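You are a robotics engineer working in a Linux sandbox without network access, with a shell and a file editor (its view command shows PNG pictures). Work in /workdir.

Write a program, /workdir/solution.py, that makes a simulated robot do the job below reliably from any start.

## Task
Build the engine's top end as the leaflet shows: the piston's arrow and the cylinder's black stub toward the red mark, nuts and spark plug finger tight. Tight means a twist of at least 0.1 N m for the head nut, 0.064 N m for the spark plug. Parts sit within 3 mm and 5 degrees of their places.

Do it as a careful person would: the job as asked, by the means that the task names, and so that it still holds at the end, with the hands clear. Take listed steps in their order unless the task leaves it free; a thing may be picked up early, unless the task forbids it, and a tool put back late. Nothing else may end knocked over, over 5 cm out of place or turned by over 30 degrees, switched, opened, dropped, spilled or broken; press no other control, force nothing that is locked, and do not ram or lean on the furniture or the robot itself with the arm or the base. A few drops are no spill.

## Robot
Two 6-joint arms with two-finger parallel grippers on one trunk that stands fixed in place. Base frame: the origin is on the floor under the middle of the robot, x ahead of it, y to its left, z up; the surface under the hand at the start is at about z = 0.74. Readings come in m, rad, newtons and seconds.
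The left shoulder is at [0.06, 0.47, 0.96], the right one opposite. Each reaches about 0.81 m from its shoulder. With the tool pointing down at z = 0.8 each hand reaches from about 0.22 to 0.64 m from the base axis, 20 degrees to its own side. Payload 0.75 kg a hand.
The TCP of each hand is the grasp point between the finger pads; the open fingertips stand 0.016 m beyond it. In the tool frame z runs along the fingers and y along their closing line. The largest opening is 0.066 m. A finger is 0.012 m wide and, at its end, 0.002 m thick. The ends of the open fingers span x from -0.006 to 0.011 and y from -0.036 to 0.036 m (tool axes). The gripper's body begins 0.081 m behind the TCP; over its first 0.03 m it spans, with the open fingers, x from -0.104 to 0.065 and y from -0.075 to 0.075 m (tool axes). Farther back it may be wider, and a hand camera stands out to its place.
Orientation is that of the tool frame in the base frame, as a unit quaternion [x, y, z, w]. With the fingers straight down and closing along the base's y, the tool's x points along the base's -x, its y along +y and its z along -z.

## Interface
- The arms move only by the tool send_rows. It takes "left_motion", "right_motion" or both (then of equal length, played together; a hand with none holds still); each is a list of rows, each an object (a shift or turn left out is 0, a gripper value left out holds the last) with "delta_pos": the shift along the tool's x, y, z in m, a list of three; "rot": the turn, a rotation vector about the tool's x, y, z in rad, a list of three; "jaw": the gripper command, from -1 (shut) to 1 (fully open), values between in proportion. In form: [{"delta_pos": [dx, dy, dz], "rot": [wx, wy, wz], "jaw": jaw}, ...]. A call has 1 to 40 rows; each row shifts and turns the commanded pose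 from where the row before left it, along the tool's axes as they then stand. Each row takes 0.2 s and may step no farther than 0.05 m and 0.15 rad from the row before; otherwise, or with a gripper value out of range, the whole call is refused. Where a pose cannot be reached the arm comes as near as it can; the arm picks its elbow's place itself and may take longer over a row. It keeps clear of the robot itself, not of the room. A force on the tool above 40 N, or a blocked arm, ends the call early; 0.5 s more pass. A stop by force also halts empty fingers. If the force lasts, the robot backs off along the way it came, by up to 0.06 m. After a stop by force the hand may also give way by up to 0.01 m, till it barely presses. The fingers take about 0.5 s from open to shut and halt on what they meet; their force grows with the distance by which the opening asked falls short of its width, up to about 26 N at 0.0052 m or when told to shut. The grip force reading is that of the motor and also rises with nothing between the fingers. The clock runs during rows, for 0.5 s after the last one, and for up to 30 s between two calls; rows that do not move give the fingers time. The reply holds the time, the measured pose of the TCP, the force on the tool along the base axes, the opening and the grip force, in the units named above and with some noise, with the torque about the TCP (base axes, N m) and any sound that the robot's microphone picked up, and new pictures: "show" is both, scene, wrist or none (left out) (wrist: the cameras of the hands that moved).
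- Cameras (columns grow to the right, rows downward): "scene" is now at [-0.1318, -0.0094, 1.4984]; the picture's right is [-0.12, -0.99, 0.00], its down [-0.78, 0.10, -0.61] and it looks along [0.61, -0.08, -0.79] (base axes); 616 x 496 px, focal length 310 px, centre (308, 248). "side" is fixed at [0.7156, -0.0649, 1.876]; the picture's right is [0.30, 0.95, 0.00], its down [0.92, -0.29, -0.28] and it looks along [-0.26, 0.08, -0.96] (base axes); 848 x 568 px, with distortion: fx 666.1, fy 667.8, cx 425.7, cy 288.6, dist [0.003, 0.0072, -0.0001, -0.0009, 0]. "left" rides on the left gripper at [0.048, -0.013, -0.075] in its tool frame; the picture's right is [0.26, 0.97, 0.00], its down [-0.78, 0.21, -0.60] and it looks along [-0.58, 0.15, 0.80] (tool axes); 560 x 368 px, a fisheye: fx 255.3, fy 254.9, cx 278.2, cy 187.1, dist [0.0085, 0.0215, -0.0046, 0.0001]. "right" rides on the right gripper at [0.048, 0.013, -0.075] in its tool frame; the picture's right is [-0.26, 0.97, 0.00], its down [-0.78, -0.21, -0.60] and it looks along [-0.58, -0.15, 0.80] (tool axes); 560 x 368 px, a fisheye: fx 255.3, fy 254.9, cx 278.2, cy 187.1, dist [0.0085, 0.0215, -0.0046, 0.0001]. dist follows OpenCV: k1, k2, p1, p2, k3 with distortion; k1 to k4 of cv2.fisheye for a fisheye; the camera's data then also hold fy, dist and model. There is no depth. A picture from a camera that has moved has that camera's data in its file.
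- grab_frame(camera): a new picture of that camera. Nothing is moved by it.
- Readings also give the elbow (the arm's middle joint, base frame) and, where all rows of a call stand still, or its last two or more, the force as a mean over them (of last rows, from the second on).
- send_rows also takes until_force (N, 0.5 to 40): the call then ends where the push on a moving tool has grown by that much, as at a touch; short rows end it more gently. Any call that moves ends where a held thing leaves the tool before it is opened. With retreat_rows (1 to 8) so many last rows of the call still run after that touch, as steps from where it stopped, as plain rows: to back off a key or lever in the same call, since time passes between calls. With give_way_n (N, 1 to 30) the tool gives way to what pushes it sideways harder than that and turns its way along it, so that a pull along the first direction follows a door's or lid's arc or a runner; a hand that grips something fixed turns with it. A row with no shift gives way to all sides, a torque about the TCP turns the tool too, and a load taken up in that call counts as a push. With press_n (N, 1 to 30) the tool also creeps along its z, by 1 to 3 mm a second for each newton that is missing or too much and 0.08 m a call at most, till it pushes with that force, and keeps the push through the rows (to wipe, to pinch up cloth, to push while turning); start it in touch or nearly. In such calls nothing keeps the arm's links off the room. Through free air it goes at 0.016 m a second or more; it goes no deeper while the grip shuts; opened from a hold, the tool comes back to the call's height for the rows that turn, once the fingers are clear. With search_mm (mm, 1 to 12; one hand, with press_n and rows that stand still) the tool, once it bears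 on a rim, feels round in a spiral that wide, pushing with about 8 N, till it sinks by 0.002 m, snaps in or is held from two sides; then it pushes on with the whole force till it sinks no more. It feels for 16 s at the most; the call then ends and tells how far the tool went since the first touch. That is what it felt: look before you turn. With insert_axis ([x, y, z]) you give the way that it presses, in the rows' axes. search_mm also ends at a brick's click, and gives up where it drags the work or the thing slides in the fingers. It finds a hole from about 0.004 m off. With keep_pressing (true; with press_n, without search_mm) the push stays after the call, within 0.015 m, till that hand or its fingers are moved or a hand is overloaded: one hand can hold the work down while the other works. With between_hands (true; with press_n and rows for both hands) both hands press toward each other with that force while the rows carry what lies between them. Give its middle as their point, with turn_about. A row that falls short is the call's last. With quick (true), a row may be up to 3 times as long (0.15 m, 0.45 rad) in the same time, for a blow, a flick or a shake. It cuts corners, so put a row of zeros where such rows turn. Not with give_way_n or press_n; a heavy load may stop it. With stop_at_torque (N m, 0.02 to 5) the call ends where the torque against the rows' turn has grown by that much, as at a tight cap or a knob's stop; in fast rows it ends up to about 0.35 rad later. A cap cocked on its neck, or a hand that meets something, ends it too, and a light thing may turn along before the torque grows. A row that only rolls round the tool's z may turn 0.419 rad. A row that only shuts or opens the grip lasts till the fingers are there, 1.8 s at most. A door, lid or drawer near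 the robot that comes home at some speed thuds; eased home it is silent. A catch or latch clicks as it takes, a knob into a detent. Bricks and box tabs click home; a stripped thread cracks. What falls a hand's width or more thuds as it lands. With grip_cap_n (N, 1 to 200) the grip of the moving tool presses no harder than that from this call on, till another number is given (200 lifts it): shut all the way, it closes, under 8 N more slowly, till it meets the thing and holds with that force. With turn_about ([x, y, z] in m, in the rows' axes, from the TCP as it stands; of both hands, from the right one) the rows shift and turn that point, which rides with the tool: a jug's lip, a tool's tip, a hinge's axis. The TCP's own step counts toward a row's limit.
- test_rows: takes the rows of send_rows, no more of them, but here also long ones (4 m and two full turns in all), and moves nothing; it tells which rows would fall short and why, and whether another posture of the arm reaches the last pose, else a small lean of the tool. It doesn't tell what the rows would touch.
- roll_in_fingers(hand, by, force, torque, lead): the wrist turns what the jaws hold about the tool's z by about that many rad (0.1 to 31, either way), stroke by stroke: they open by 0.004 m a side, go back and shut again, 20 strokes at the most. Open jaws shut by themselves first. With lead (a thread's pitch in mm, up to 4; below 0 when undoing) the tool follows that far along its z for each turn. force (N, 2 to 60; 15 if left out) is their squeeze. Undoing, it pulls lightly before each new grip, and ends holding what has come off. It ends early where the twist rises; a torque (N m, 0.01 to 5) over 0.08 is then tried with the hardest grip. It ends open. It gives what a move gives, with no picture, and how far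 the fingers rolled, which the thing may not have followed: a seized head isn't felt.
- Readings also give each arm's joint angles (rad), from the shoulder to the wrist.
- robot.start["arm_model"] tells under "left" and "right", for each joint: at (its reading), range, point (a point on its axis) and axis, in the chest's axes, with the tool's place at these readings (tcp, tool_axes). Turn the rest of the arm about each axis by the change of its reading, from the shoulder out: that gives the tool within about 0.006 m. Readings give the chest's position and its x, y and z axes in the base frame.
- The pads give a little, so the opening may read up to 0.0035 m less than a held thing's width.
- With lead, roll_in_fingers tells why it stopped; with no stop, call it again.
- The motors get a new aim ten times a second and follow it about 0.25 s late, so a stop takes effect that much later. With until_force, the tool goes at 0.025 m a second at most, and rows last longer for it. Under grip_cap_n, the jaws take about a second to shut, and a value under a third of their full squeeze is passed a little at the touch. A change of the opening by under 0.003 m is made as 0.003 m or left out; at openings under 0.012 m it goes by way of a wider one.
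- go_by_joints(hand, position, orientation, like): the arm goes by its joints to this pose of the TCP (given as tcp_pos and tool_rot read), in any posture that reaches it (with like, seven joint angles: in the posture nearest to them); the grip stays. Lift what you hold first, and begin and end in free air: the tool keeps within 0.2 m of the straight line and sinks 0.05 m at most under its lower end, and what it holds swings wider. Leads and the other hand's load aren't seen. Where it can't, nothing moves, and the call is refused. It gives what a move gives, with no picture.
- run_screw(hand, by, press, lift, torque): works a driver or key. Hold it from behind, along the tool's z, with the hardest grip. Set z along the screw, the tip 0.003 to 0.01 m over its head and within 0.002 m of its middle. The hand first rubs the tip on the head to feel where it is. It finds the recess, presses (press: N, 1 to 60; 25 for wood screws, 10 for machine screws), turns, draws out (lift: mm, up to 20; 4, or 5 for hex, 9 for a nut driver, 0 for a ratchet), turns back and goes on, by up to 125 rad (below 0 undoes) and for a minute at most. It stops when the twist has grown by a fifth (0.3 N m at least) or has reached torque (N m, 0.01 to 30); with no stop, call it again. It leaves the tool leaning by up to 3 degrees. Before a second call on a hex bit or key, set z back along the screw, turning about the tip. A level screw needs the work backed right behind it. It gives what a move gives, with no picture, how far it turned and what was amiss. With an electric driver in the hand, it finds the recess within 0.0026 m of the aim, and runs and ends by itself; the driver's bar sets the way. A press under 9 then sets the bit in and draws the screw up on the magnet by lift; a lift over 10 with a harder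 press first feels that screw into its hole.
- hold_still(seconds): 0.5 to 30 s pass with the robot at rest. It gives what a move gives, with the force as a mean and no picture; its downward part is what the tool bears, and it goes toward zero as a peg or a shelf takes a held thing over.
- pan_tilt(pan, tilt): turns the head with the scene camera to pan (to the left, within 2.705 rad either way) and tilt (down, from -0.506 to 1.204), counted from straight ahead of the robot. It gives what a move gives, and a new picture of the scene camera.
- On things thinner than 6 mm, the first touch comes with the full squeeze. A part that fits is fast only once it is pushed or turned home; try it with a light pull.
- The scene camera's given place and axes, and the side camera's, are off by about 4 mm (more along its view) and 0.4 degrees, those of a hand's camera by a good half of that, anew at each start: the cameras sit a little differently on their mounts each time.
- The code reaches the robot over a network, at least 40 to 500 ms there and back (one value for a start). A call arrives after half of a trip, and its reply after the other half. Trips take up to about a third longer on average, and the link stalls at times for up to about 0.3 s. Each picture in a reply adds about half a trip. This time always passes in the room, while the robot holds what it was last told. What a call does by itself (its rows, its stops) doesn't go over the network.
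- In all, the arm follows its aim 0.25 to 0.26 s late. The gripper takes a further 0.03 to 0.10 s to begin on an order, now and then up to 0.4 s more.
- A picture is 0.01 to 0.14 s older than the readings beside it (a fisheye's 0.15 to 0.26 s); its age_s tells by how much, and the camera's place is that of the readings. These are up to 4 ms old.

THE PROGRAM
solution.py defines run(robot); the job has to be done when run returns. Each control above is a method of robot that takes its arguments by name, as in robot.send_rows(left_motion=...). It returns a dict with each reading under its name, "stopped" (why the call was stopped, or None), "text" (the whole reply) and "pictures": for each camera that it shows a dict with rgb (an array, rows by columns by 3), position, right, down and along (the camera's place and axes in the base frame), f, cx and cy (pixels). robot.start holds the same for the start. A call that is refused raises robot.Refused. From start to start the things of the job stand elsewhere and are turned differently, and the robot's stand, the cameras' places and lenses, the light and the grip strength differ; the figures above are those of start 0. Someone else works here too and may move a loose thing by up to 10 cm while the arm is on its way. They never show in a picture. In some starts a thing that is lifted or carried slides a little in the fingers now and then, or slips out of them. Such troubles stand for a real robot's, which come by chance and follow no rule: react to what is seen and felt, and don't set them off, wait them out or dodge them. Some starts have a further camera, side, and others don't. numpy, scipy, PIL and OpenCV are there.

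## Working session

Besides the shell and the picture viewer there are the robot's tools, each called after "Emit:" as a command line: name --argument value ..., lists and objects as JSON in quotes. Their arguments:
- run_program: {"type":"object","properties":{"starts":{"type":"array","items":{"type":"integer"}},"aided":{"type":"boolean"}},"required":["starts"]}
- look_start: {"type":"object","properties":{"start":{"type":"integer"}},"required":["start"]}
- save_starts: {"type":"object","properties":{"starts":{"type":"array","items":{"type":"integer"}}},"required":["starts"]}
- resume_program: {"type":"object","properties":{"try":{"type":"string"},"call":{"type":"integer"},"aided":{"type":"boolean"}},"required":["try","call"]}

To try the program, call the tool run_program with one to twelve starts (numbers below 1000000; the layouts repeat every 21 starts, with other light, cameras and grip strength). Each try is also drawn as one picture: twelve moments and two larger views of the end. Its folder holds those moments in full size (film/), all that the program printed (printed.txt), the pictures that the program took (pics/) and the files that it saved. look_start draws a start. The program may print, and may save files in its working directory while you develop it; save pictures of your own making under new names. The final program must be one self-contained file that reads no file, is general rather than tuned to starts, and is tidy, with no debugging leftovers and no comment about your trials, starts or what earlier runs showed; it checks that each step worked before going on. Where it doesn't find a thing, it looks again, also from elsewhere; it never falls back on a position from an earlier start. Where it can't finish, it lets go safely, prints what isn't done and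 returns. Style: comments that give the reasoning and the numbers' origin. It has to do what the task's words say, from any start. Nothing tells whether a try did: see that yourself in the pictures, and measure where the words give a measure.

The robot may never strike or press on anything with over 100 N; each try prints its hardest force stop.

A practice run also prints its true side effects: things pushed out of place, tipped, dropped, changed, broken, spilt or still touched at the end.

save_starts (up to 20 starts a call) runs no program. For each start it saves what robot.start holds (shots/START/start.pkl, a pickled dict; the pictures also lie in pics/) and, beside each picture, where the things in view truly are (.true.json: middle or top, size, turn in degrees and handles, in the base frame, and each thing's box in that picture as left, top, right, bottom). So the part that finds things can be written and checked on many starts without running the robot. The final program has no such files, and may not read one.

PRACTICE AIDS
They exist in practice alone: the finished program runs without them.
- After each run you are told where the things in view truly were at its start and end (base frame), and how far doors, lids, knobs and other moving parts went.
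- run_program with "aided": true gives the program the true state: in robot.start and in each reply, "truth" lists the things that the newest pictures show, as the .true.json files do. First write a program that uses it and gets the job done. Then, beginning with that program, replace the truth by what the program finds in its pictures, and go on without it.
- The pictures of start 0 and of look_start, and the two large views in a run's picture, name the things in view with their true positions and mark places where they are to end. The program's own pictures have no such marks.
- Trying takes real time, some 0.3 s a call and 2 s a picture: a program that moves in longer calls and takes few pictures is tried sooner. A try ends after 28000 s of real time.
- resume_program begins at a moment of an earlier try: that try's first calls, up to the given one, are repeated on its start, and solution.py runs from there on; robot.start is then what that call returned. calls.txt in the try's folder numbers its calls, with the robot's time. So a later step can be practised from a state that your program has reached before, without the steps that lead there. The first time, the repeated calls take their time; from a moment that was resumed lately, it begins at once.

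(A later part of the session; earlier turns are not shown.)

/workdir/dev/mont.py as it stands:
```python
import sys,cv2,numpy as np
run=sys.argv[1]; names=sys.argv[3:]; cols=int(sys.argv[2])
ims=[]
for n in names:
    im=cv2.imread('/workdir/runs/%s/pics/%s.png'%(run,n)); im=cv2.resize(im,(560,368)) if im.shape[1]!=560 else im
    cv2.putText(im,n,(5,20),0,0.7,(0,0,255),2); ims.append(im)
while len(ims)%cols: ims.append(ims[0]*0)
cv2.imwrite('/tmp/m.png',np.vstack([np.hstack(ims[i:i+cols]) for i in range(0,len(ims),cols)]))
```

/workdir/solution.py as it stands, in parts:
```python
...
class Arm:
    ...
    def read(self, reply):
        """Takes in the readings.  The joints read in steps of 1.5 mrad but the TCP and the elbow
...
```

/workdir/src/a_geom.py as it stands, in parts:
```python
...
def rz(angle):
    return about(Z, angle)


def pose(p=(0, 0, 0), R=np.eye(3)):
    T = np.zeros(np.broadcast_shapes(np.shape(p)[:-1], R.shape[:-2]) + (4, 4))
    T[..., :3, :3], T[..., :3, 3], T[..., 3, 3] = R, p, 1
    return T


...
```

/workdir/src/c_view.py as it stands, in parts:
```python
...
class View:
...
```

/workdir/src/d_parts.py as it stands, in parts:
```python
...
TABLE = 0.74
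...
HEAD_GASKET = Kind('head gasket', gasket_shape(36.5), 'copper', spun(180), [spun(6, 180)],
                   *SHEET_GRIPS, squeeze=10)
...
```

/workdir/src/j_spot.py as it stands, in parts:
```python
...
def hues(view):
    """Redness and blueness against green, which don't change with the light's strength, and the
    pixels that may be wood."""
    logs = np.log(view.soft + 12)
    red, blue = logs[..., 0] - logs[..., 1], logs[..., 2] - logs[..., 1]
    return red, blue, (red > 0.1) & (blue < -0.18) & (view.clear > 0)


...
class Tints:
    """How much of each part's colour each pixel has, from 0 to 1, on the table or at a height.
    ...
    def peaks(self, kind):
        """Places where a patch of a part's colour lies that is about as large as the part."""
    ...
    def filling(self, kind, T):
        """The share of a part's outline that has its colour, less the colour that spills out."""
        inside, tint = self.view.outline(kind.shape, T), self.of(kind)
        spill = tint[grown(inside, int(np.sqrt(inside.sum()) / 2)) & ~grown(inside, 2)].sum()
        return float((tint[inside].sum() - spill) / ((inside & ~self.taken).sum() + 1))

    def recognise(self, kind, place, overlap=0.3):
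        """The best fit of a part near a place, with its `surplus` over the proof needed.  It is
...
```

Emit:
run_program --starts '[1012,1013,1014,1015,1016,1017,1018,1019,1020,1021,1022,1023]'

```text
start 1012: the program ran to its end; ended at 3271 s after 997 calls; force stops 0; side effects: none; picture: runs/035_start1012/film.png
truly, at the start (base frame, m): piston middle [0.367, -0.125, 0.757], turned -145.0 degrees; wrist pin middle [0.521, 0.132, 0.766], turned -68.0 degrees; green base gasket middle [0.474, 0.242, 0.763], turned -68.0 degrees; finned cylinder middle [0.346, 0.181, 0.767], turned 63.0 degrees; copper head gasket middle [0.447, -0.326, 0.763], turned -88.0 degrees; cylinder head middle [0.562, -0.27, 0.761], turned -32.0 degrees; head nut middle [0.607, -0.443, 0.758], turned 76.0 degrees; head nut middle [0.583, -0.395, 0.758], turned 111.0 degrees; head nut middle [0.354, -0.284, 0.748], turned 51.0 degrees; head nut middle [0.726, -0.269, 0.748], turned 116.0 degrees; spark plug middle [0.326, -0.216, 0.748], turned -133.0 degrees; piston parts board middle [0.547, 0.207, 0.752], turned -68.0 degrees; head parts board middle [0.504, -0.383, 0.753], turned -88.0 degrees
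truly, at the end (base frame, m): piston middle [0.513, -0.095, 0.866], turned -90.0 degrees; wrist pin middle [0.514, -0.095, 0.865], turned -91.0 degrees; green base gasket middle [0.512, -0.095, 0.833], turned -90.0 degrees; finned cylinder middle [0.513, -0.1, 0.86], turned -90.0 degrees; copper head gasket middle [0.513, -0.095, 0.888], turned 90.0 degrees; cylinder head middle [0.514, -0.095, 0.9], turned 90.0 degrees; head nut middle [0.492, -0.121, 0.912], turned 101.0 degrees; head nut middle [0.492, -0.069, 0.912], turned 106.0 degrees; head nut middle [0.533, -0.121, 0.912], turned 168.0 degrees; head nut middle [0.533, -0.069, 0.912], turned 162.0 degrees; spark plug middle [0.514, -0.095, 0.93], turned -69.0 degrees; head parts board middle [0.504, -0.383, 0.753], turned -88.0 degrees; piston parts board middle [0.547, 0.207, 0.752], turned -68.0 degrees; folded blue t-shirt middle [0.53, 0.754, 0.769], turned -89.0 degrees; folded blue t-shirt middle [0.538, 0.745, 0.749], turned -91.0 degrees
done: finding the parts
done: the base gasket
done: the piston
done: the wrist pin
done: the cylinder
done: the head gasket
done: the head
done: head nut 1
done: head nut 2
done: head nut 3
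done: head nut 4
done: the spark plug

start 1013: the program ran to its end; ended at 2719 s after 915 calls; force stops 0; side effects: none; picture: runs/035_start1013/film.png
truly, at the start (base frame, m): piston middle [0.399, 0.377, 0.757], turned -17.0 degrees; wrist pin middle [0.396, 0.15, 0.766], turned -90.0 degrees; green base gasket middle [0.393, 0.27, 0.763], turned -90.0 degrees; finned cylinder middle [0.579, 0.101, 0.773], turned 3.0 degrees; copper head gasket middle [0.428, -0.244, 0.763], turned -92.0 degrees; cylinder head middle [0.309, -0.238, 0.751], turned 65.0 degrees; head nut middle [0.346, -0.142, 0.748], turned -14.0 degrees; head nut middle [0.406, -0.507, 0.748], turned -86.0 degrees; head nut middle [0.462, -0.419, 0.758], turned -65.0 degrees; head nut middle [0.442, -0.491, 0.748], turned 167.0 degrees; spark plug middle [0.595, -0.426, 0.748], turned 54.0 degrees; piston parts board middle [0.448, 0.21, 0.752], turned -90.0 degrees; head parts board middle [0.481, -0.306, 0.753], turned -92.0 degrees
truly, at the end (base frame, m): piston middle [0.463, -0.045, 0.866], turned -90.0 degrees; wrist pin middle [0.463, -0.045, 0.865], turned -90.0 degrees; green base gasket middle [0.463, -0.044, 0.833], turned 90.0 degrees; finned cylinder middle [0.463, -0.05, 0.86], turned -91.0 degrees; copper head gasket middle [0.464, -0.045, 0.888], turned -91.0 degrees; cylinder head middle [0.464, -0.045, 0.9], turned -90.0 degrees; head nut middle [0.442, -0.071, 0.912], turned -62.0 degrees; head nut middle [0.483, -0.019, 0.912], turned 88.0 degrees; head nut middle [0.483, -0.071, 0.912], turned 112.0 degrees; head nut middle [0.442, -0.019, 0.912], turned 0.0 degrees; spark plug middle [0.464, -0.045, 0.93], turned -60.0 degrees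; head parts board middle [0.481, -0.306, 0.753], turned -92.0 degrees; piston parts board middle [0.448, 0.21, 0.752], turned -90.0 degrees
done: finding the parts
done: the base gasket
done: the piston
done: the wrist pin
done: the cylinder
done: the head gasket
done: the head
done: head nut 1
done: head nut 2
done: head nut 3
done: head nut 4
done: the spark plug

start 1014: the program ran to its end; ended at 2830 s after 916 calls; force stops 0; side effects: none; picture: runs/035_start1014/film.png
truly, at the start (base frame, m): piston middle [0.336, -0.07, 0.757], turned 66.0 degrees; wrist pin middle [0.451, 0.16, 0.766], turned -83.0 degrees; green base gasket middle [0.433, 0.278, 0.763], turned -83.0 degrees; finned cylinder middle [0.528, 0.379, 0.772], turned 165.0 degrees; copper head gasket middle [0.393, -0.24, 0.763], turned -90.0 degrees; cylinder head middle [0.35, -0.515, 0.751], turned 175.0 degrees; head nut middle [0.36, -0.139, 0.748], turned 66.0 degrees; head nut middle [0.297, -0.253, 0.748], turned -165.0 degrees; head nut middle [0.517, -0.191, 0.758], turned 4.0 degrees; head nut middle [0.706, -0.312, 0.748], turned 145.0 degrees; spark plug middle [0.583, -0.398, 0.748], turned 118.0 degrees; head parts board middle [0.448, -0.3, 0.753], turned -90.0 degrees; piston parts board middle [0.495, 0.226, 0.752], turned -83.0 degrees
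truly, at the end (base frame, m): piston middle [0.464, -0.044, 0.866], turned -90.0 degrees; wrist pin middle [0.465, -0.044, 0.865], turned -90.0 degrees; green base gasket middle [0.463, -0.045, 0.833], turned -90.0 degrees; finned cylinder middle [0.464, -0.049, 0.86], turned -90.0 degrees; copper head gasket middle [0.464, -0.045, 0.888], turned 90.0 degrees; cylinder head middle [0.463, -0.046, 0.9], turned 90.0 degrees; head nut middle [0.483, -0.071, 0.912], turned 178.0 degrees; head nut middle [0.442, -0.019, 0.912], turned -175.0 degrees; head nut middle [0.442, -0.071, 0.912], turned 50.0 degrees; head nut middle [0.483, -0.019, 0.912], turned -148.0 degrees; spark plug middle [0.463, -0.046, 0.93], turned 19.0 degrees; head parts board middle [0.448, -0.3, 0.753], turned -90.0 degrees; piston parts board middle [0.495, 0.226, 0.752], turned -83.0 degrees; top end leaflet middle [0.751, 0.298, 0.873], turned -92.0 degrees
done: finding the parts
done: the base gasket
done: the piston
done: the wrist pin
done: the cylinder
done: the head gasket
done: the head
done: head nut 1
done: head nut 2
done: head nut 3
done: head nut 4
done: the spark plug

start 1015: the program ran to its end; ended at 2785 s after 967 calls; force stops 0; side effects: none; picture: runs/035_start1015/film.png
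truly, at the start (base frame, m): piston middle [0.437, 0.205, 0.767], turned -170.0 degrees; wrist pin middle [0.438, 0.165, 0.766], turned -96.0 degrees; green base gasket middle [0.448, 0.285, 0.763], turned -96.0 degrees; finned cylinder middle [0.554, 0.3, 0.777], turned -70.0 degrees; copper head gasket middle [0.397, -0.24, 0.763], turned -88.0 degrees; cylinder head middle [0.61, -0.013, 0.751], turned -79.0 degrees; head nut middle [0.31, -0.255, 0.748], turned 13.0 degrees; head nut middle [0.319, -0.007, 0.748], turned -36.0 degrees; head nut middle [0.342, -0.067, 0.748], turned -107.0 degrees; head nut middle [0.555, -0.31, 0.758], turned 92.0 degrees; spark plug middle [0.603, -0.334, 0.748], turned 85.0 degrees; piston parts board middle [0.496, 0.219, 0.752], turned -96.0 degrees; head parts board middle [0.454, -0.298, 0.753], turned -88.0 degrees
truly, at the end (base frame, m): piston middle [0.463, -0.044, 0.866], turned -90.0 degrees; wrist pin middle [0.465, -0.044, 0.865], turned 90.0 degrees; green base gasket middle [0.463, -0.045, 0.833], turned 90.0 degrees; finned cylinder middle [0.464, -0.049, 0.86], turned -90.0 degrees; copper head gasket middle [0.462, -0.046, 0.888], turned 90.0 degrees; cylinder head middle [0.463, -0.045, 0.9], turned -90.0 degrees; head nut middle [0.483, -0.071, 0.912], turned 172.0 degrees; head nut middle [0.483, -0.019, 0.912], turned 28.0 degrees; head nut middle [0.442, -0.019, 0.912], turned 1.0 degrees; head nut middle [0.442, -0.071, 0.912], turned 168.0 degrees; spark plug middle [0.463, -0.045, 0.93], turned -130.0 degrees; head parts board middle [0.454, -0.298, 0.753], turned -88.0 degrees; piston parts board middle [0.496, 0.217, 0.752], turned -96.0 degrees
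done: finding the parts
done: the base gasket
done: the piston
done: the wrist pin
done: the cylinder
done: the head gasket
done: the head
done: head nut 1
done: head nut 2
done: head nut 3
done: head nut 4
done: the spark plug

start 1016: the program ran to its end; ended at 5785 s after 2347 calls; force stops 0; side effects: none; picture: runs/035_start1016/film.png
truly, at the start (base frame, m): piston middle [0.474, -0.058, 0.765], turned 83.0 degrees; wrist pin middle [0.366, 0.098, 0.766], turned -93.0 degrees; green base gasket middle [0.37, 0.218, 0.763], turned -93.0 degrees; finned cylinder middle [0.546, 0.032, 0.773], turned -69.0 degrees; copper head gasket middle [0.393, -0.34, 0.763], turned -90.0 degrees; cylinder head middle [0.399, -0.143, 0.759], turned 92.0 degrees; head nut middle [0.509, -0.204, 0.756], turned 40.0 degrees; head nut middle [0.275, -0.33, 0.748], turned -8.0 degrees; head nut middle [0.541, -0.459, 0.758], turned -133.0 degrees; head nut middle [0.304, -0.456, 0.748], turned -99.0 degrees; spark plug middle [0.584, -0.415, 0.748], turned 68.0 degrees; piston parts board middle [0.422, 0.155, 0.752], turned -93.0 degrees; head parts board middle [0.448, -0.4, 0.753], turned -90.0 degrees
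truly, at the end (base frame, m): piston middle [0.463, -0.145, 0.866], turned -90.0 degrees; wrist pin middle [0.464, -0.145, 0.865], turned 90.0 degrees; green base gasket middle [0.463, -0.144, 0.833], turned 90.0 degrees; finned cylinder middle [0.463, -0.15, 0.86], turned -90.0 degrees; copper head gasket middle [0.393, -0.34, 0.763], turned -90.0 degrees; cylinder head middle [0.399, -0.143, 0.759], turned 92.0 degrees; head nut middle [0.509, -0.204, 0.756], turned 40.0 degrees; head nut middle [0.275, -0.33, 0.748], turned -8.0 degrees; head nut middle [0.541, -0.459, 0.758], turned -133.0 degrees; head nut middle [0.304, -0.456, 0.748], turned -99.0 degrees; spark plug middle [0.584, -0.415, 0.748], turned 68.0 degrees; head parts board middle [0.448, -0.4, 0.753], turned -90.0 degrees; piston parts board middle [0.422, 0.155, 0.752], turned -93.0 degrees; folded blue t-shirt middle [0.48, 0.704, 0.769], turned -89.0 degrees; folded blue t-shirt middle [0.488, 0.695, 0.749], turned -91.0 degrees
done: finding the parts
done: the base gasket
trouble: the piston has slipped out
done: the piston
done: the wrist pin
done: the cylinder
trouble: the head gasket isn't to be found
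trouble: the head gasket isn't to be found
trouble: the head gasket isn't to be found
trouble: the head gasket isn't to be found
trouble: the head gasket isn't to be found
trouble: the head gasket isn't to be found
not done: the head gasket, the head, head nut 1, head nut 2, head nut 3, head nut 4, the spark plug

start 1017: the program ran to its end; ended at 2819 s after 957 calls; force stops 0; side effects: none; picture: runs/035_start1017/film.png
truly, at the start (base frame, m): piston middle [0.524, 0.259, 0.767], turned -165.0 degrees; wrist pin middle [0.398, 0.16, 0.766], turned -85.0 degrees; green base gasket middle [0.385, 0.28, 0.763], turned -85.0 degrees; finned cylinder middle [0.33, 0.047, 0.767], turned 57.0 degrees; copper head gasket middle [0.393, -0.24, 0.763], turned -90.0 degrees; cylinder head middle [0.352, -0.427, 0.759], turned 155.0 degrees; head nut middle [0.554, -0.48, 0.748], turned -142.0 degrees; head nut middle [0.502, -0.093, 0.756], turned -39.0 degrees; head nut middle [0.578, -0.336, 0.748], turned -132.0 degrees; head nut middle [0.362, -0.123, 0.748], turned 53.0 degrees; spark plug middle [0.538, -0.386, 0.758], turned 172.0 degrees; piston parts board middle [0.445, 0.225, 0.752], turned -85.0 degrees; head parts board middle [0.448, -0.3, 0.753], turned -90.0 degrees; top end leaflet middle [0.735, 0.159, 0.873], turned -72.0 degrees
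truly, at the end (base frame, m): piston middle [0.463, -0.045, 0.866], turned -90.0 degrees; wrist pin middle [0.465, -0.045, 0.865], turned -90.0 degrees; green base gasket middle [0.462, -0.045, 0.833], turned 89.0 degrees; finned cylinder middle [0.463, -0.05, 0.86], turned -90.0 degrees; copper head gasket middle [0.463, -0.044, 0.888], turned 89.0 degrees; cylinder head middle [0.464, -0.045, 0.9], turned 90.0 degrees; head nut middle [0.442, -0.019, 0.912], turned 5.0 degrees; head nut middle [0.483, -0.019, 0.912], turned -125.0 degrees; head nut middle [0.442, -0.071, 0.912], turned -68.0 degrees; head nut middle [0.483, -0.071, 0.912], turned 180.0 degrees; spark plug middle [0.464, -0.045, 0.93], turned -60.0 degrees; head parts board middle [0.448, -0.3, 0.753], turned -90.0 degrees; piston parts board middle [0.445, 0.225, 0.752], turned -85.0 degrees
done: finding the parts
done: the base gasket
done: the piston
done: the wrist pin
done: the cylinder
done: the head gasket
done: the head
done: head nut 1
done: head nut 2
done: head nut 3
trouble: the nut has slipped out
done: head nut 4
done: the spark plug

start 1018: the program ran to its end; ended at 2778 s after 929 calls; force stops 0; side effects: none; picture: runs/035_start1018/film.png
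truly, at the start (base frame, m): piston middle [0.626, -0.064, 0.757], turned 34.0 degrees; wrist pin middle [0.369, 0.094, 0.766], turned -112.0 degrees; green base gasket middle [0.411, 0.206, 0.763], turned -112.0 degrees; finned cylinder middle [0.575, 0.105, 0.772], turned -25.0 degrees; copper head gasket middle [0.393, -0.34, 0.763], turned -90.0 degrees; cylinder head middle [0.469, -0.557, 0.751], turned 4.0 degrees; head nut middle [0.571, -0.419, 0.748], turned -88.0 degrees; head nut middle [0.363, -0.238, 0.748], turned 100.0 degrees; head nut middle [0.295, -0.362, 0.748], turned 50.0 degrees; head nut middle [0.295, -0.46, 0.748], turned -69.0 degrees; spark plug middle [0.487, -0.26, 0.748], turned -174.0 degrees; head parts board middle [0.448, -0.4, 0.753], turned -90.0 degrees; piston parts board middle [0.44, 0.13, 0.752], turned -112.0 degrees
truly, at the end (base frame, m): piston middle [0.464, -0.145, 0.866], turned -90.0 degrees; wrist pin middle [0.465, -0.145, 0.865], turned -90.0 degrees; green base gasket middle [0.462, -0.145, 0.833], turned -90.0 degrees; finned cylinder middle [0.464, -0.15, 0.86], turned -90.0 degrees; copper head gasket middle [0.463, -0.145, 0.888], turned -89.0 degrees; cylinder head middle [0.463, -0.145, 0.9], turned -90.0 degrees; head nut middle [0.483, -0.119, 0.912], turned -33.0 degrees; head nut middle [0.483, -0.171, 0.912], turned 162.0 degrees; head nut middle [0.442, -0.119, 0.912], turned -130.0 degrees; head nut middle [0.442, -0.171, 0.912], turned 75.0 degrees; spark plug middle [0.463, -0.145, 0.93], turned -150.0 degrees; head parts board middle [0.448, -0.4, 0.753], turned -90.0 degrees; folded blue t-shirt middle [0.48, 0.704, 0.769], turned -89.0 degrees; folded blue t-shirt middle [0.488, 0.695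, 0.749], turned -91.0 degrees; piston parts board middle [0.44, 0.131, 0.752], turned -112.0 degrees
done: finding the parts
done: the base gasket
done: the piston
done: the wrist pin
done: the cylinder
done: the head gasket
done: the head
done: head nut 1
trouble: the nut has slipped out
done: head nut 2
done: head nut 3
done: head nut 4
done: the spark plug

start 1019: the program ran to its end; ended at 3192 s after 1075 calls; force stops 7, the hardest at 40 N; side effects: none; picture: runs/035_start1019/film.png
truly, at the start (base frame, m): piston middle [0.608, 0.248, 0.767], turned 72.0 degrees; wrist pin middle [0.434, 0.198, 0.766], turned -105.0 degrees; green base gasket middle [0.462, 0.315, 0.763], turned -105.0 degrees; finned cylinder middle [0.313, 0.21, 0.767], turned 75.0 degrees; copper head gasket middle [0.497, -0.22, 0.763], turned -87.0 degrees; cylinder head middle [0.5, -0.492, 0.751], turned -62.0 degrees; head nut middle [0.402, 0.005, 0.756], turned 166.0 degrees; head nut middle [0.378, -0.171, 0.748], turned 163.0 degrees; head nut middle [0.344, -0.052, 0.748], turned -22.0 degrees; head nut middle [0.297, -0.104, 0.748], turned 80.0 degrees; spark plug middle [0.413, -0.475, 0.748], turned -64.0 degrees; head parts board middle [0.555, -0.277, 0.753], turned -87.0 degrees; piston parts board middle [0.5, 0.243, 0.752], turned -105.0 degrees
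truly, at the end (base frame, m): piston middle [0.464, -0.045, 0.866], turned -90.0 degrees; wrist pin middle [0.465, -0.044, 0.865], turned -89.0 degrees; green base gasket middle [0.463, -0.044, 0.833], turned 90.0 degrees; finned cylinder middle [0.464, -0.05, 0.86], turned -90.0 degrees; copper head gasket middle [0.463, -0.045, 0.888], turned -90.0 degrees; cylinder head middle [0.463, -0.045, 0.9], turned 90.0 degrees; head nut middle [0.483, -0.019, 0.912], turned -127.0 degrees; head nut middle [0.483, -0.071, 0.912], turned 120.0 degrees; head nut middle [0.442, -0.071, 0.912], turned 53.0 degrees; head nut middle [0.442, -0.019, 0.912], turned 56.0 degrees; spark plug middle [0.463, -0.045, 0.93], turned -61.0 degrees; piston parts board middle [0.5, 0.243, 0.752], turned -105.0 degrees; head parts board middle [0.555, -0.277, 0.753], turned -87.0 degrees
done: finding the parts
done: the base gasket
done: the piston
done: the wrist pin
done: the cylinder
done: the head gasket
done: the head
done: head nut 1
done: head nut 2
done: head nut 3
done: head nut 4
done: the spark plug

start 1020: the program ran to its end; ended at 2617 s after 944 calls; force stops 0; side effects: none; picture: runs/035_start1020/film.png
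truly, at the start (base frame, m): piston middle [0.285, 0.04, 0.763], turned 90.0 degrees; wrist pin middle [0.351, 0.094, 0.766], turned -96.0 degrees; green base gasket middle [0.36, 0.214, 0.763], turned -96.0 degrees; finned cylinder middle [0.485, 0.267, 0.776], turned -107.0 degrees; copper head gasket middle [0.477, -0.361, 0.763], turned -104.0 degrees; cylinder head middle [0.563, -0.432, 0.761], turned -125.0 degrees; head nut middle [0.513, -0.571, 0.747], turned 156.0 degrees; head nut middle [0.544, -0.205, 0.748], turned -180.0 degrees; head nut middle [0.424, -0.297, 0.747], turned -106.0 degrees; head nut middle [0.359, -0.318, 0.748], turned 78.0 degrees; spark plug middle [0.504, -0.283, 0.748], turned 34.0 degrees; piston parts board middle [0.409, 0.149, 0.752], turned -96.0 degrees; head parts board middle [0.516, -0.433, 0.753], turned -104.0 degrees
truly, at the end (base frame, m): piston middle [0.464, -0.145, 0.866], turned -90.0 degrees; wrist pin middle [0.464, -0.145, 0.865], turned -89.0 degrees; green base gasket middle [0.463, -0.144, 0.833], turned -90.0 degrees; finned cylinder middle [0.464, -0.15, 0.86], turned -90.0 degrees; copper head gasket middle [0.462, -0.145, 0.888], turned 90.0 degrees; cylinder head middle [0.464, -0.145, 0.9], turned 90.0 degrees; head nut middle [0.483, -0.119, 0.912], turned 10.0 degrees; head nut middle [0.442, -0.119, 0.912], turned 174.0 degrees; head nut middle [0.442, -0.171, 0.912], turned -172.0 degrees; head nut middle [0.484, -0.171, 0.912], turned 23.0 degrees; spark plug middle [0.464, -0.145, 0.93], turned 126.0 degrees; head parts board middle [0.516, -0.433, 0.753], turned -104.0 degrees; piston parts board middle [0.409, 0.149, 0.752], turned -96.0 degrees; folded blue t-shirt middle [0.48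, 0.704, 0.769], turned -89.0 degrees; folded blue t-shirt middle [0.488, 0.695, 0.749], turned -91.0 degrees
done: finding the parts
done: the base gasket
done: the piston
done: the wrist pin
done: the cylinder
done: the head gasket
done: the head
trouble: the nut has slipped out
done: head nut 1
done: head nut 2
done: head nut 3
done: head nut 4
trouble: the plug has slipped out
done: the spark plug

start 1021: the program ran to its end; ended at 5897 s after 2198 calls; force stops 9, the hardest at 41 N; side effects: none; picture: runs/035_start1021/film.png
truly, at the start (base frame, m): piston middle [0.537, 0.071, 0.757], turned 78.0 degrees; wrist pin middle [0.405, 0.183, 0.766], turned -95.0 degrees; green base gasket middle [0.412, 0.303, 0.763], turned -95.0 degrees; finned cylinder middle [0.318, 0.032, 0.767], turned 98.0 degrees; copper head gasket middle [0.468, -0.221, 0.763], turned -80.0 degrees; cylinder head middle [0.31, -0.155, 0.751], turned 102.0 degrees; head nut middle [0.369, -0.267, 0.748], turned -37.0 degrees; head nut middle [0.374, -0.166, 0.748], turned 30.0 degrees; head nut middle [0.465, -0.419, 0.748], turned 0.0 degrees; head nut middle [0.287, -0.466, 0.748], turned 121.0 degrees; spark plug middle [0.592, -0.402, 0.748], turned -66.0 degrees; piston parts board middle [0.462, 0.238, 0.752], turned -95.0 degrees
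truly, at the end (base frame, m): piston middle [0.463, -0.046, 0.866], turned -90.0 degrees; wrist pin middle [0.464, -0.045, 0.865], turned -90.0 degrees; green base gasket middle [0.463, -0.044, 0.833], turned 89.0 degrees; finned cylinder middle [0.463, -0.051, 0.86], turned -90.0 degrees; copper head gasket middle [0.464, -0.045, 0.888], turned -90.0 degrees; cylinder head middle [0.464, -0.046, 0.9], turned -90.0 degrees; head nut middle [0.442, -0.019, 0.912], turned -64.0 degrees; head nut middle [0.483, -0.071, 0.912], turned 121.0 degrees; head nut middle [0.442, -0.071, 0.912], turned 34.0 degrees; head nut middle [0.483, -0.019, 0.912], turned 51.0 degrees; spark plug middle [0.464, -0.046, 0.934], turned -162.0 degrees; piston parts board middle [0.462, 0.238, 0.752], turned -95.0 degrees; head parts board middle [0.532, -0.27, 0.753], turned -80.0 degrees
done: finding the parts
done: the base gasket
done: the piston
done: the wrist pin
done: the cylinder
done: the head gasket
trouble: the head is 1.4 mm and 5 degrees off its seat
done: the head
done: head nut 1
done: head nut 2
done: head nut 3
done: head nut 4
trouble: the plug isn't on its thread
trouble: the line is out of reach
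trouble: the plug isn't to be found
trouble: the plug isn't to be found
trouble: the plug isn't to be found
trouble: the plug isn't to be found
not done: the spark plug

start 1022: the program ran to its end; ended at 2805 s after 975 calls; force stops 1, the hardest at 40 N; side effects: none; picture: runs/035_start1022/film.png
truly, at the start (base frame, m): piston middle [0.466, 0.087, 0.767], turned 84.0 degrees; wrist pin middle [0.379, 0.123, 0.766], turned -84.0 degrees; green base gasket middle [0.363, 0.242, 0.763], turned -84.0 degrees; finned cylinder middle [0.315, -0.02, 0.767], turned -106.0 degrees; copper head gasket middle [0.367, -0.342, 0.763], turned -75.0 degrees; cylinder head middle [0.521, -0.316, 0.761], turned -128.0 degrees; head nut middle [0.308, -0.131, 0.748], turned 76.0 degrees; head nut middle [0.365, -0.42, 0.758], turned 176.0 degrees; head nut middle [0.322, -0.194, 0.748], turned 76.0 degrees; head nut middle [0.413, -0.527, 0.748], turned 18.0 degrees; spark plug middle [0.349, -0.12, 0.748], turned 88.0 degrees; piston parts board middle [0.424, 0.188, 0.752], turned -84.0 degrees; head parts board middle [0.436, -0.386, 0.753], turned -75.0 degrees
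truly, at the end (base frame, m): piston middle [0.463, -0.095, 0.866], turned -90.0 degrees; wrist pin middle [0.465, -0.095, 0.865], turned 89.0 degrees; green base gasket middle [0.463, -0.095, 0.833], turned 89.0 degrees; finned cylinder middle [0.464, -0.1, 0.86], turned -90.0 degrees; copper head gasket middle [0.464, -0.095, 0.888], turned -90.0 degrees; cylinder head middle [0.462, -0.095, 0.9], turned -90.0 degrees; head nut middle [0.442, -0.069, 0.912], turned -115.0 degrees; head nut middle [0.442, -0.121, 0.912], turned 150.0 degrees; head nut middle [0.483, -0.121, 0.912], turned -4.0 degrees; head nut middle [0.483, -0.069, 0.912], turned 163.0 degrees; spark plug middle [0.462, -0.095, 0.93], turned -61.0 degrees; head parts board middle [0.436, -0.386, 0.753], turned -75.0 degrees; piston parts board middle [0.424, 0.188, 0.752], turned -84.0 degrees; folded blue t-shirt middle [0.48, 0.754, 0.769], turned -89.0 degrees; folded blue t-shirt middle [0.488, 0.745, 0.749], turned -91.0 degrees
done: finding the parts
done: the base gasket
done: the piston
trouble: the pin isn't where it was
trouble: the pin has slipped out
done: the wrist pin
done: the cylinder
trouble: the head gasket has slipped out
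done: the head gasket
done: the head
done: head nut 1
done: head nut 2
done: head nut 3
done: head nut 4
done: the spark plug

start 1023: the program ran to its end; ended at 2738 s after 925 calls; force stops 1, the hardest at 40 N; side effects: none; picture: runs/035_start1023/film.png
truly, at the start (base frame, m): piston middle [0.398, -0.124, 0.765], turned -2.0 degrees; wrist pin middle [0.487, 0.119, 0.766], turned -93.0 degrees; green base gasket middle [0.491, 0.239, 0.763], turned -93.0 degrees; finned cylinder middle [0.323, 0.124, 0.767], turned 128.0 degrees; copper head gasket middle [0.386, -0.26, 0.763], turned -94.0 degrees; cylinder head middle [0.396, -0.356, 0.761], turned -90.0 degrees; head nut middle [0.464, -0.423, 0.758], turned 176.0 degrees; head nut middle [0.598, -0.351, 0.748], turned 22.0 degrees; head nut middle [0.456, -0.476, 0.748], turned -75.0 degrees; head nut middle [0.6, -0.244, 0.748], turned -148.0 degrees; spark plug middle [0.342, -0.519, 0.748], turned 135.0 degrees; head parts board middle [0.437, -0.324, 0.753], turned -94.0 degrees; folded blue t-shirt middle [0.48, 0.754, 0.769], turned -89.0 degrees; folded blue t-shirt middle [0.488, 0.745, 0.749], turned -91.0 degrees
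truly, at the end (base frame, m): piston middle [0.464, -0.095, 0.866], turned -90.0 degrees; wrist pin middle [0.464, -0.095, 0.865], turned -91.0 degrees; green base gasket middle [0.463, -0.096, 0.833], turned -90.0 degrees; finned cylinder middle [0.463, -0.1, 0.86], turned -91.0 degrees; copper head gasket middle [0.463, -0.095, 0.888], turned 90.0 degrees; cylinder head middle [0.464, -0.095, 0.9], turned 90.0 degrees; head nut middle [0.442, -0.069, 0.912], turned -8.0 degrees; head nut middle [0.442, -0.121, 0.912], turned 38.0 degrees; head nut middle [0.483, -0.121, 0.912], turned 101.0 degrees; head nut middle [0.483, -0.069, 0.912], turned -132.0 degrees; spark plug middle [0.464, -0.095, 0.93], turned -62.0 degrees; head parts board middle [0.436, -0.324, 0.753], turned -94.0 degrees; piston parts board middle [0.542, 0.176, 0.752], turned -94.0 degrees; folded blue t-shirt middle [0.48, 0.754, 0.769], turned -89.0 degrees; folded blue t-shirt middle [0.488, 0.745, 0.749], turned -91.0 degrees
done: finding the parts
done: the base gasket
done: the piston
done: the wrist pin
done: the cylinder
done: the head gasket
done: the head
done: head nut 1
done: head nut 2
done: head nut 3
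done: head nut 4
done: the spark plug
```

```bash
cd /workdir; ls runs/035_start1016/pics | grep png | sed 's/.png//' | sort -n | awk -F_ '$1<60 || ($1>380 && $1<620)' | tr '\n' ' '; echo; cat src/j_spot.py | sed -n 1,111p
```

```text
000_left 000_right 000_scene 000_side 004_scene 007_left 009_left 013_left 015_left 020_right 022_right 025_right 029_right 033_right 036_right 039_right 042_right 046_left 049_left 053_right 056_right 059_right 381_right 384_right 391_right 394_left 394_right 402_left 402_right 407_left 407_right 409_left 409_right 411_left 411_right 415_left 415_right 418_left 420_left 424_left 429_left 435_left 440_left 440_right 441_left 441_right 447_left 447_right 449_left 449_right 451_left 451_right 455_left 455_right 462_left 462_right 465_left 465_right 468_left 468_right 473_left 475_left 477_left 479_left 481_left 483_left 485_left 490_left 494_left 502_left 510_right 512_right 515_right 517_right 519_right 523_right 526_right 534_right 537_left 537_right 542_left 542_right 544_left 544_right 552_left 552_right 556_left 556_right 559_left 562_right 564_right 566_right 568_right 571_right 573_right 576_left 578_left 580_left 583_right 585_right 587_right 589_right 591_right 593_right 596_left 598_left 602_right 604_right 606_right 608_right 610_right 612_right 614_right 616_right 618_right 

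# ----------------------------------------------------------------------------------------------
# Telling parts in a picture: colour says where to try, and a part's edges and outline must fit.
# ----------------------------------------------------------------------------------------------

SIGHT = 0.42                    # m; farther from a hand's camera a nut is under 10 pixels wide
# How well a part must fit to count as seen: more than anything else on the table fits it.  The
# large ones come first, so that no small part is seen in a large one's details.
PROOF = {BASE_GASKET: 0.8, HEAD_GASKET: 0.8, CYLINDER: 0.92, HEAD: 0.66,
         PISTON: 0.65, PLUG: 0.68, PIN: 0.75, NUT: 0.62}
GRACE = 0.12                    # glare or a low view may take so much from a true part's fit


def ramp(value, low, high):
    return np.clip((value - low) / (high - low), 0, 1)


def blobs(mask, least):
    """The pixels of each connected patch that has at least so many."""
    count, labels, stats, _ = cv2.connectedComponentsWithStats(mask.astype(np.uint8))
    return [np.argwhere(labels == k)[:, ::-1] for k in range(1, count) if stats[k, 4] >= least]


def hues(view):
    """Redness and blueness against green, which don't change with the light's strength, and the
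    pixels that may be wood."""
    logs = np.log(view.soft + 12)
    red, blue = logs[..., 0] - logs[..., 1], logs[..., 2] - logs[..., 1]
    return red, blue, (red > 0.1) & (blue < -0.18) & (view.clear > 0)


def middle_height(shape):
    """About how high a loose part's middle lies, on the table, a board or its rest."""
    return TABLE + max(0.018, 0.005 + (shape.high - shape.low).min() / 2)


class Tints:
    """How much of each part's colour each pixel has, from 0 to 1, on the table or at a height.

    Colours count from that of the wood, which takes out the camera's cast.  On the engine's dark
    plate, metal is what is bright.  Pixels that show known things, or lie out of bounds, are `taken`.
    """

    def __init__(self, view, bounds, engine, height=None):
        self.view, self.bounds, self.height = view, bounds, height
        pixels = np.dstack(np.meshgrid(range(view.width), range(view.height)))
        ground = view.on_level(pixels, height or TABLE)[..., :2]
        self.taken = view.covered(view.covers, 4, height or TABLE + 0.012) | (view.clear == 0)
        self.taken |= ((ground < bounds[0] - 0.01) | (ground > bounds[1] + 0.1)).any(2)
        plate = view.covered([(ENGINE, inv(view.T) @ engine)], 3) & ~self.taken & (height is None)
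        red, blue, wood = hues(view)
        if wood.any():
            red, blue = red - np.median(red[wood]), blue - np.median(blue[wood])
        grey, bright = ramp(blue, 0.1, 0.22), view.soft.mean(2)
        if plate.any():
            grey[plate] *= ramp(bright[plate] / np.percentile(bright[plate], 35), 1.3, 1.7)
        self.maps = {'grey': grey, 'green': ramp(-red, 0.33, 0.48),
                     'brass': ramp(-blue - red, 0.15, 0.35) * (blue < -0.1),
                     'copper': ramp(red - np.maximum(blue, 0), 0.08, 0.18) * (red < 0.6)}

    def of(self, kind):
        return (self.maps[kind.colour] * ~self.taken).astype(np.float32)

    def peaks(self, kind):
        """Places where a patch of a part's colour lies that is about as large as the part."""
        x, y = np.meshgrid(*(np.arange(a, b, 0.003) for a, b in self.bounds.T))
        places = np.dstack([x, y, np.full_like(x, self.height or middle_height(kind.shape))])
        tint, radius = sample(self.of(kind), self.view.project(places)), kind.shape.radius / 0.003
        _, labels, stats, _ = cv2.connectedComponentsWithStats(grown(tint > 0.4, 1).astype(np.uint8))
        size = np.bincount(labels.ravel(), tint.ravel()) / radius ** 2
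        blurred = cv2.GaussianBlur(tint * ((size > 0.25) & (size < 3.5))[labels], (0, 0), radius / 2)
        top = (blurred == cv2.dilate(blurred, np.ones((9, 9)))) & (blurred > 0.1)
        return places[top][np.argsort(-blurred[top])][:6]

    def take(self, shape, T):
        self.taken |= grown(self.view.outline(shape, T), 3)

    def in_sight(self, shape, T, overlap=0.3):
        """Whether a shape is near enough, mostly in the picture, and shares no more than so much
        of its outline with other things."""
        shown = self.view.shows(self.view.pixel(carry(T, shape.corners))).mean()
        return (norm(T[:3, 3]) < SIGHT and shown > 0.7
                and self.taken[self.view.outline(shape, T)].mean() < overlap)

    def filling(self, kind, T):
        """The share of a part's outline that has its colour, less the colour that spills out."""
        inside, tint = self.view.outline(kind.shape, T), self.of(kind)
        spill = tint[grown(inside, int(np.sqrt(inside.sum()) / 2)) & ~grown(inside, 2)].sum()
        return float((tint[inside].sum() - spill) / ((inside & ~self.taken).sum() + 1))

    def recognise(self, kind, place, overlap=0.3):
        """The best fit of a part near a place, with its `surplus` over the proof needed.  It is
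        tried all ways that it may lie, and then tilted, for it may rest on an edge."""
        view, shape, centred = self.view, kind.shape, pose(kind.shape.middle)
        view.covers, pixels = [], view.f[0] / norm(place - view.T[:3, 3])       # to a metre
        spread = int(shape.radius * pixels > 40) + 1
        found = view.scan(shape, inv(view.T) @ pose(place) @ kind.rests,
                          int((0.006 + shape.radius / 4) * pixels), spread)
        for degrees, spread in ((9, spread), (4, 1)):
            tilted = [T @ centred @ pose(R=turn(v)) @ inv(centred)
                      for _, T in found[:8] for v in RANDOM.normal(0, degrees * DEG, (5, 3))]
            found = view.scan(shape, [T for _, T in found[:8]] + tilted, 4, spread)
        fits = [view.fit(shape, T, doubt_at(doubt(4, 8), inv(centred)), width=1.7) for _, T in found[:6]]
        if not fits:
            return Fit(None, None, 0.0, 0)
        fit = max(fits, key=lambda f: f.score + 0.3 * self.filling(kind, f.T))
        if fit.count and self.in_sight(shape, fit.T, overlap):
            # Glare takes the colour from a metal and blur takes its edges, so either makes up for the other.
            fit.surplus = fit.score + 0.4 * self.filling(kind, fit.T) - PROOF[kind]
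        return fit
```

```bash
cd /workdir; python dev/mont.py 035_start1016 3 004_scene 033_right 559_left 562_right 564_right 566_right 568_right 571_right 573_right 583_right 585_right 587_right
```

```text
(no output)
```

View /tmp/m.png

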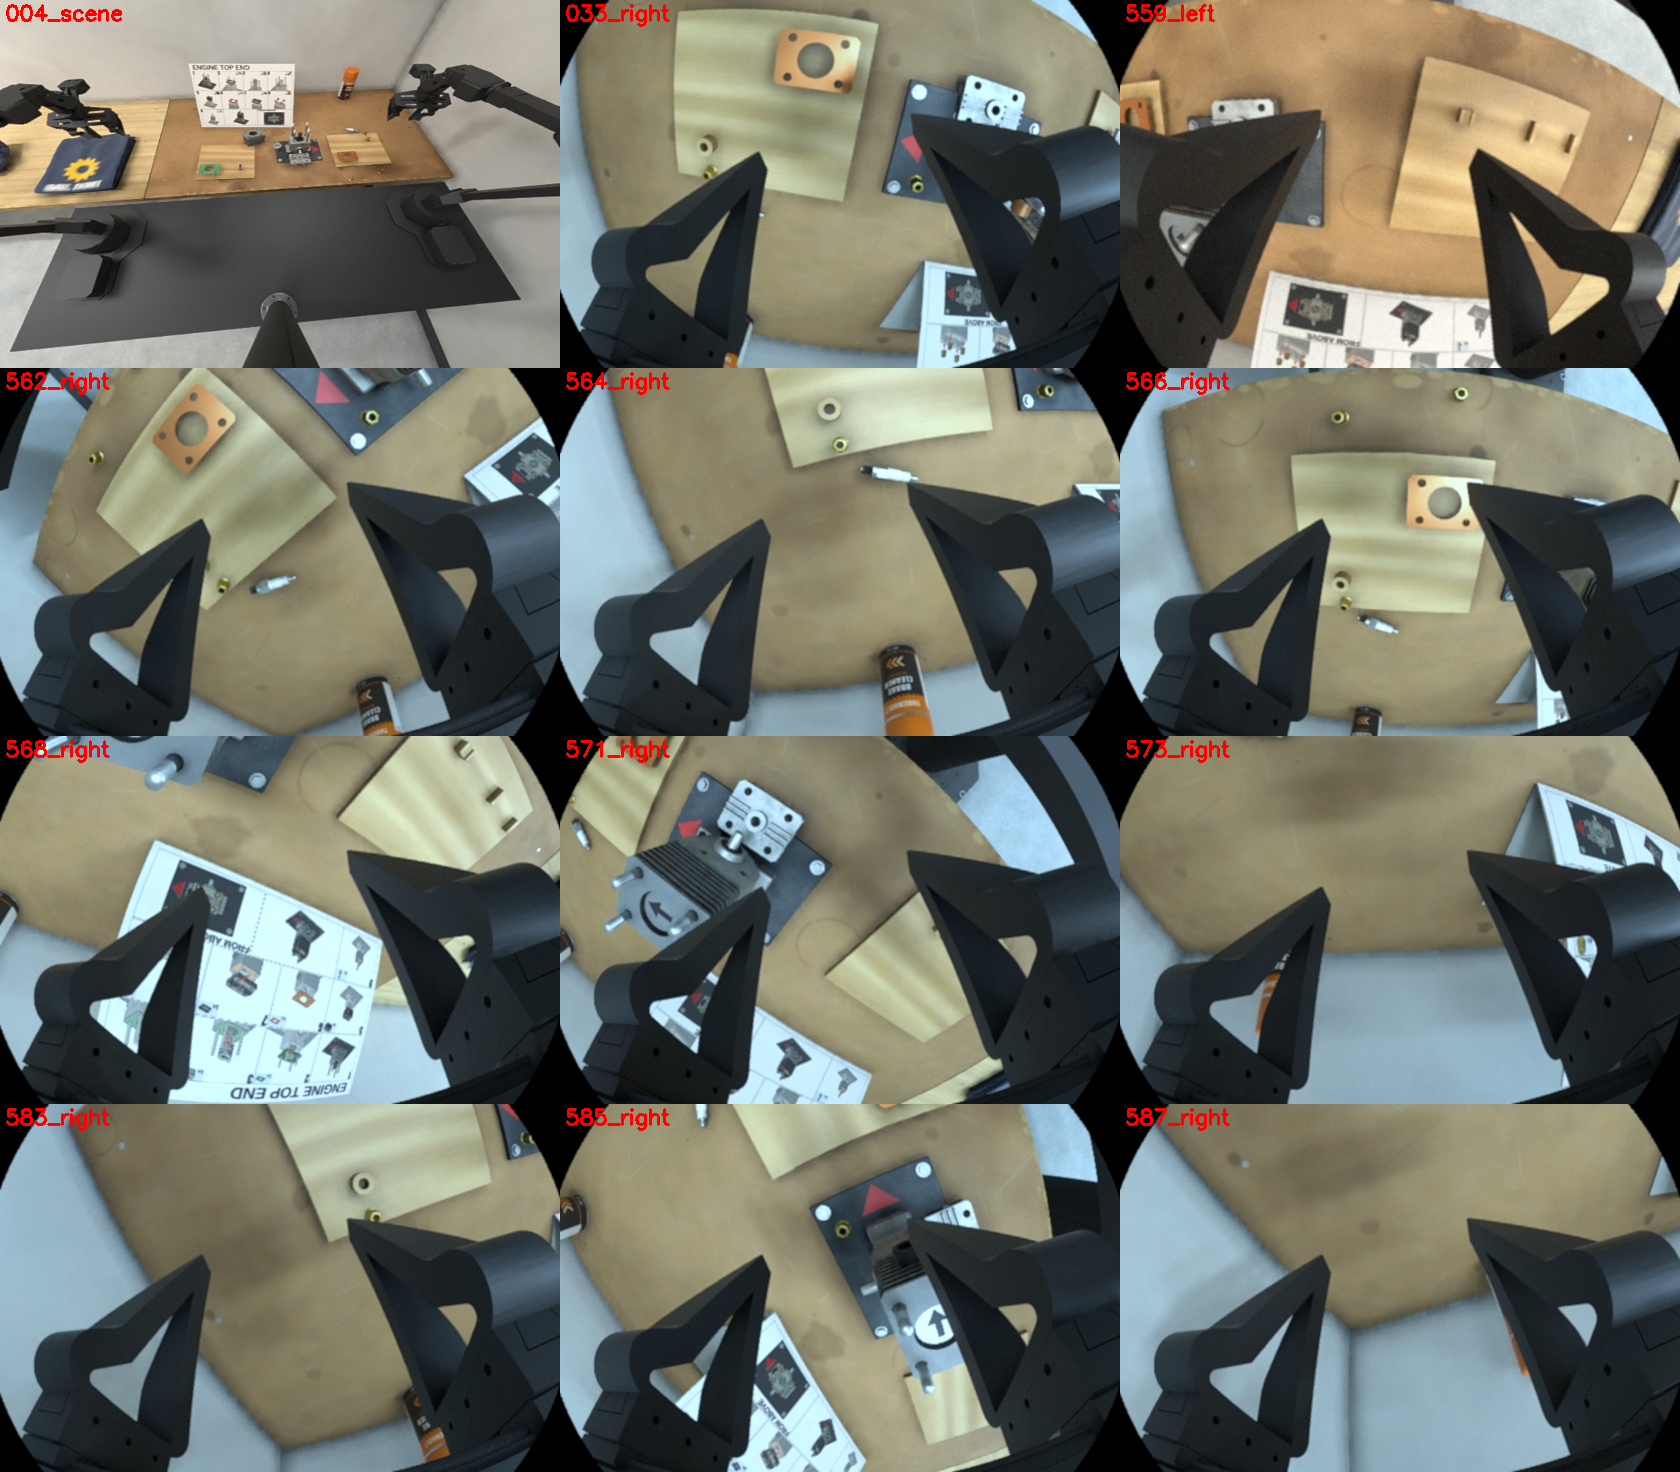

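```bash
cd /workdir; cat runs/035_start1016/pics/562_right.json | cut -c1-700; sed -n '/^class View/,/def pixel/p' src/c_view.py; cat > /tmp/off.py <<'E'
import json,sys,cv2,numpy as np
exec(open('/workdir/solution.py').read())
def load(run,name):
    d=json.load(open('/workdir/runs/%s/pics/%s.json'%(run,name)))
    d['rgb']=cv2.imread('/workdir/runs/%s/pics/%s.png'%(run,name))[...,::-1].copy()
    return d
E
```

```text
{"position": [0.4718, -0.2782, 1.012], "right": [0.6737, 0.736, -0.0668], "down": [0.6771, -0.5785, 0.4548], "along": [0.296, -0.3515, -0.8881], "f": 255.3, "cx": 278.2, "cy": 187.1, "fy": 254.9, "dist": [0.0085, 0.0215, -0.0046, 0.0001], "model": "fisheye", "age_s": 0.247}
class View:
    def __init__(self, picture):
        self.rgb = np.asarray(picture['rgb'], np.uint8)
        u, _, vt = np.linalg.svd(np.array([picture[k] for k in ('right', 'down', 'along')]).T)
        self.told = pose(picture['position'], u @ vt)
        self.T = self.told
        self.f = np.array([picture['f'], picture.get('fy', picture['f'])], float)
        self.c = np.array([picture['cx'], picture['cy']], float) - 0.5
        self.fisheye = picture.get('model') == 'fisheye'
        self.k = np.asarray(picture['dist'], float)[:4] if self.fisheye else np.zeros(4)
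        self.height, self.width = self.rgb.shape[:2]
        self.soft = cv2.GaussianBlur(self.rgb.astype(np.float32), (0, 0), 0.6)
        # Brass is as bright as the table but holds less blue, so yellowness is a fourth channel.
        green, blue = self.soft[..., 1], self.soft[..., 2]
        yellow = (green - blue) / (green + blue + 30)
        channels = np.dstack([self.soft, 300 * cv2.GaussianBlur(yellow, (0, 0), 0.5)]) * 1.1
        self.gx = cv2.Scharr(channels, -1, 1, 0, scale=1 / 32)
        self.gy = cv2.Scharr(channels, -1, 0, 1, scale=1 / 32)
        self.clear = np.zeros((self.height, self.width), np.uint8)
        self.clear[3:-3, 3:-3] = 1
        if self.fisheye:
            # The lens blacks out the corners, from about 1.1 rad off its axis.
            v, u = np.mgrid[:self.height, :self.width]
            self.clear[np.hypot(u - self.c[0], v - self.c[1]) > 1.06 * self.f[0]] = 0
        self.covers = []
        self._maps = {}

    def _bend(self, angle):
        a2, k = angle * angle, self.k
        return 1 + a2 * (k[0] + a2 * (k[1] + a2 * (k[2] + a2 * k[3])))

    def pixel(self, points):
```

```bash
cd /workdir; cat > /tmp/t1.py <<'E'
exec(open('/tmp/off.py').read())
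bounds=np.array([(0.25,-0.62),(0.78,0.5)]); engine=pose((0.463,-0.145,TABLE),rz(-np.pi/2))
rows=[]
for n in ('033_right','562_right','566_right','559_left'):
    v=View(load('035_start1016',n)); red,blue,wood=hues(v)
    t=Tints(v,bounds,engine); pk=t.peaks(HEAD_GASKET)
    print(n,'wood',wood.mean().round(2),np.median(red[wood]).round(2),np.median(blue[wood]).round(2),pk.round(3))
    for p in pk[:2]:
        f=t.recognise(HEAD_GASKET,p); print('   ',f.score,f.count,f.surplus,t.filling(HEAD_GASKET,f.T))
    rows.append(np.hstack([v.rgb[...,::-1],np.dstack([np.uint8(t.maps['copper']*255)]*3),np.dstack([np.uint8(wood*255)]*3)]))
cv2.imwrite('/tmp/m.png',np.vstack(rows))
E
python /tmp/t1.py
```

```text
033_right wood 0.02 0.2 -0.33 []
562_right wood 0.02 0.22 -0.34 []
566_right wood 0.01 0.15 -0.28 []
559_left wood 0.47 0.2 -0.32 [[ 0.385 -0.329  0.758]]
    0.4162135975909704 76 -1.0 -0.12353105788490219
```

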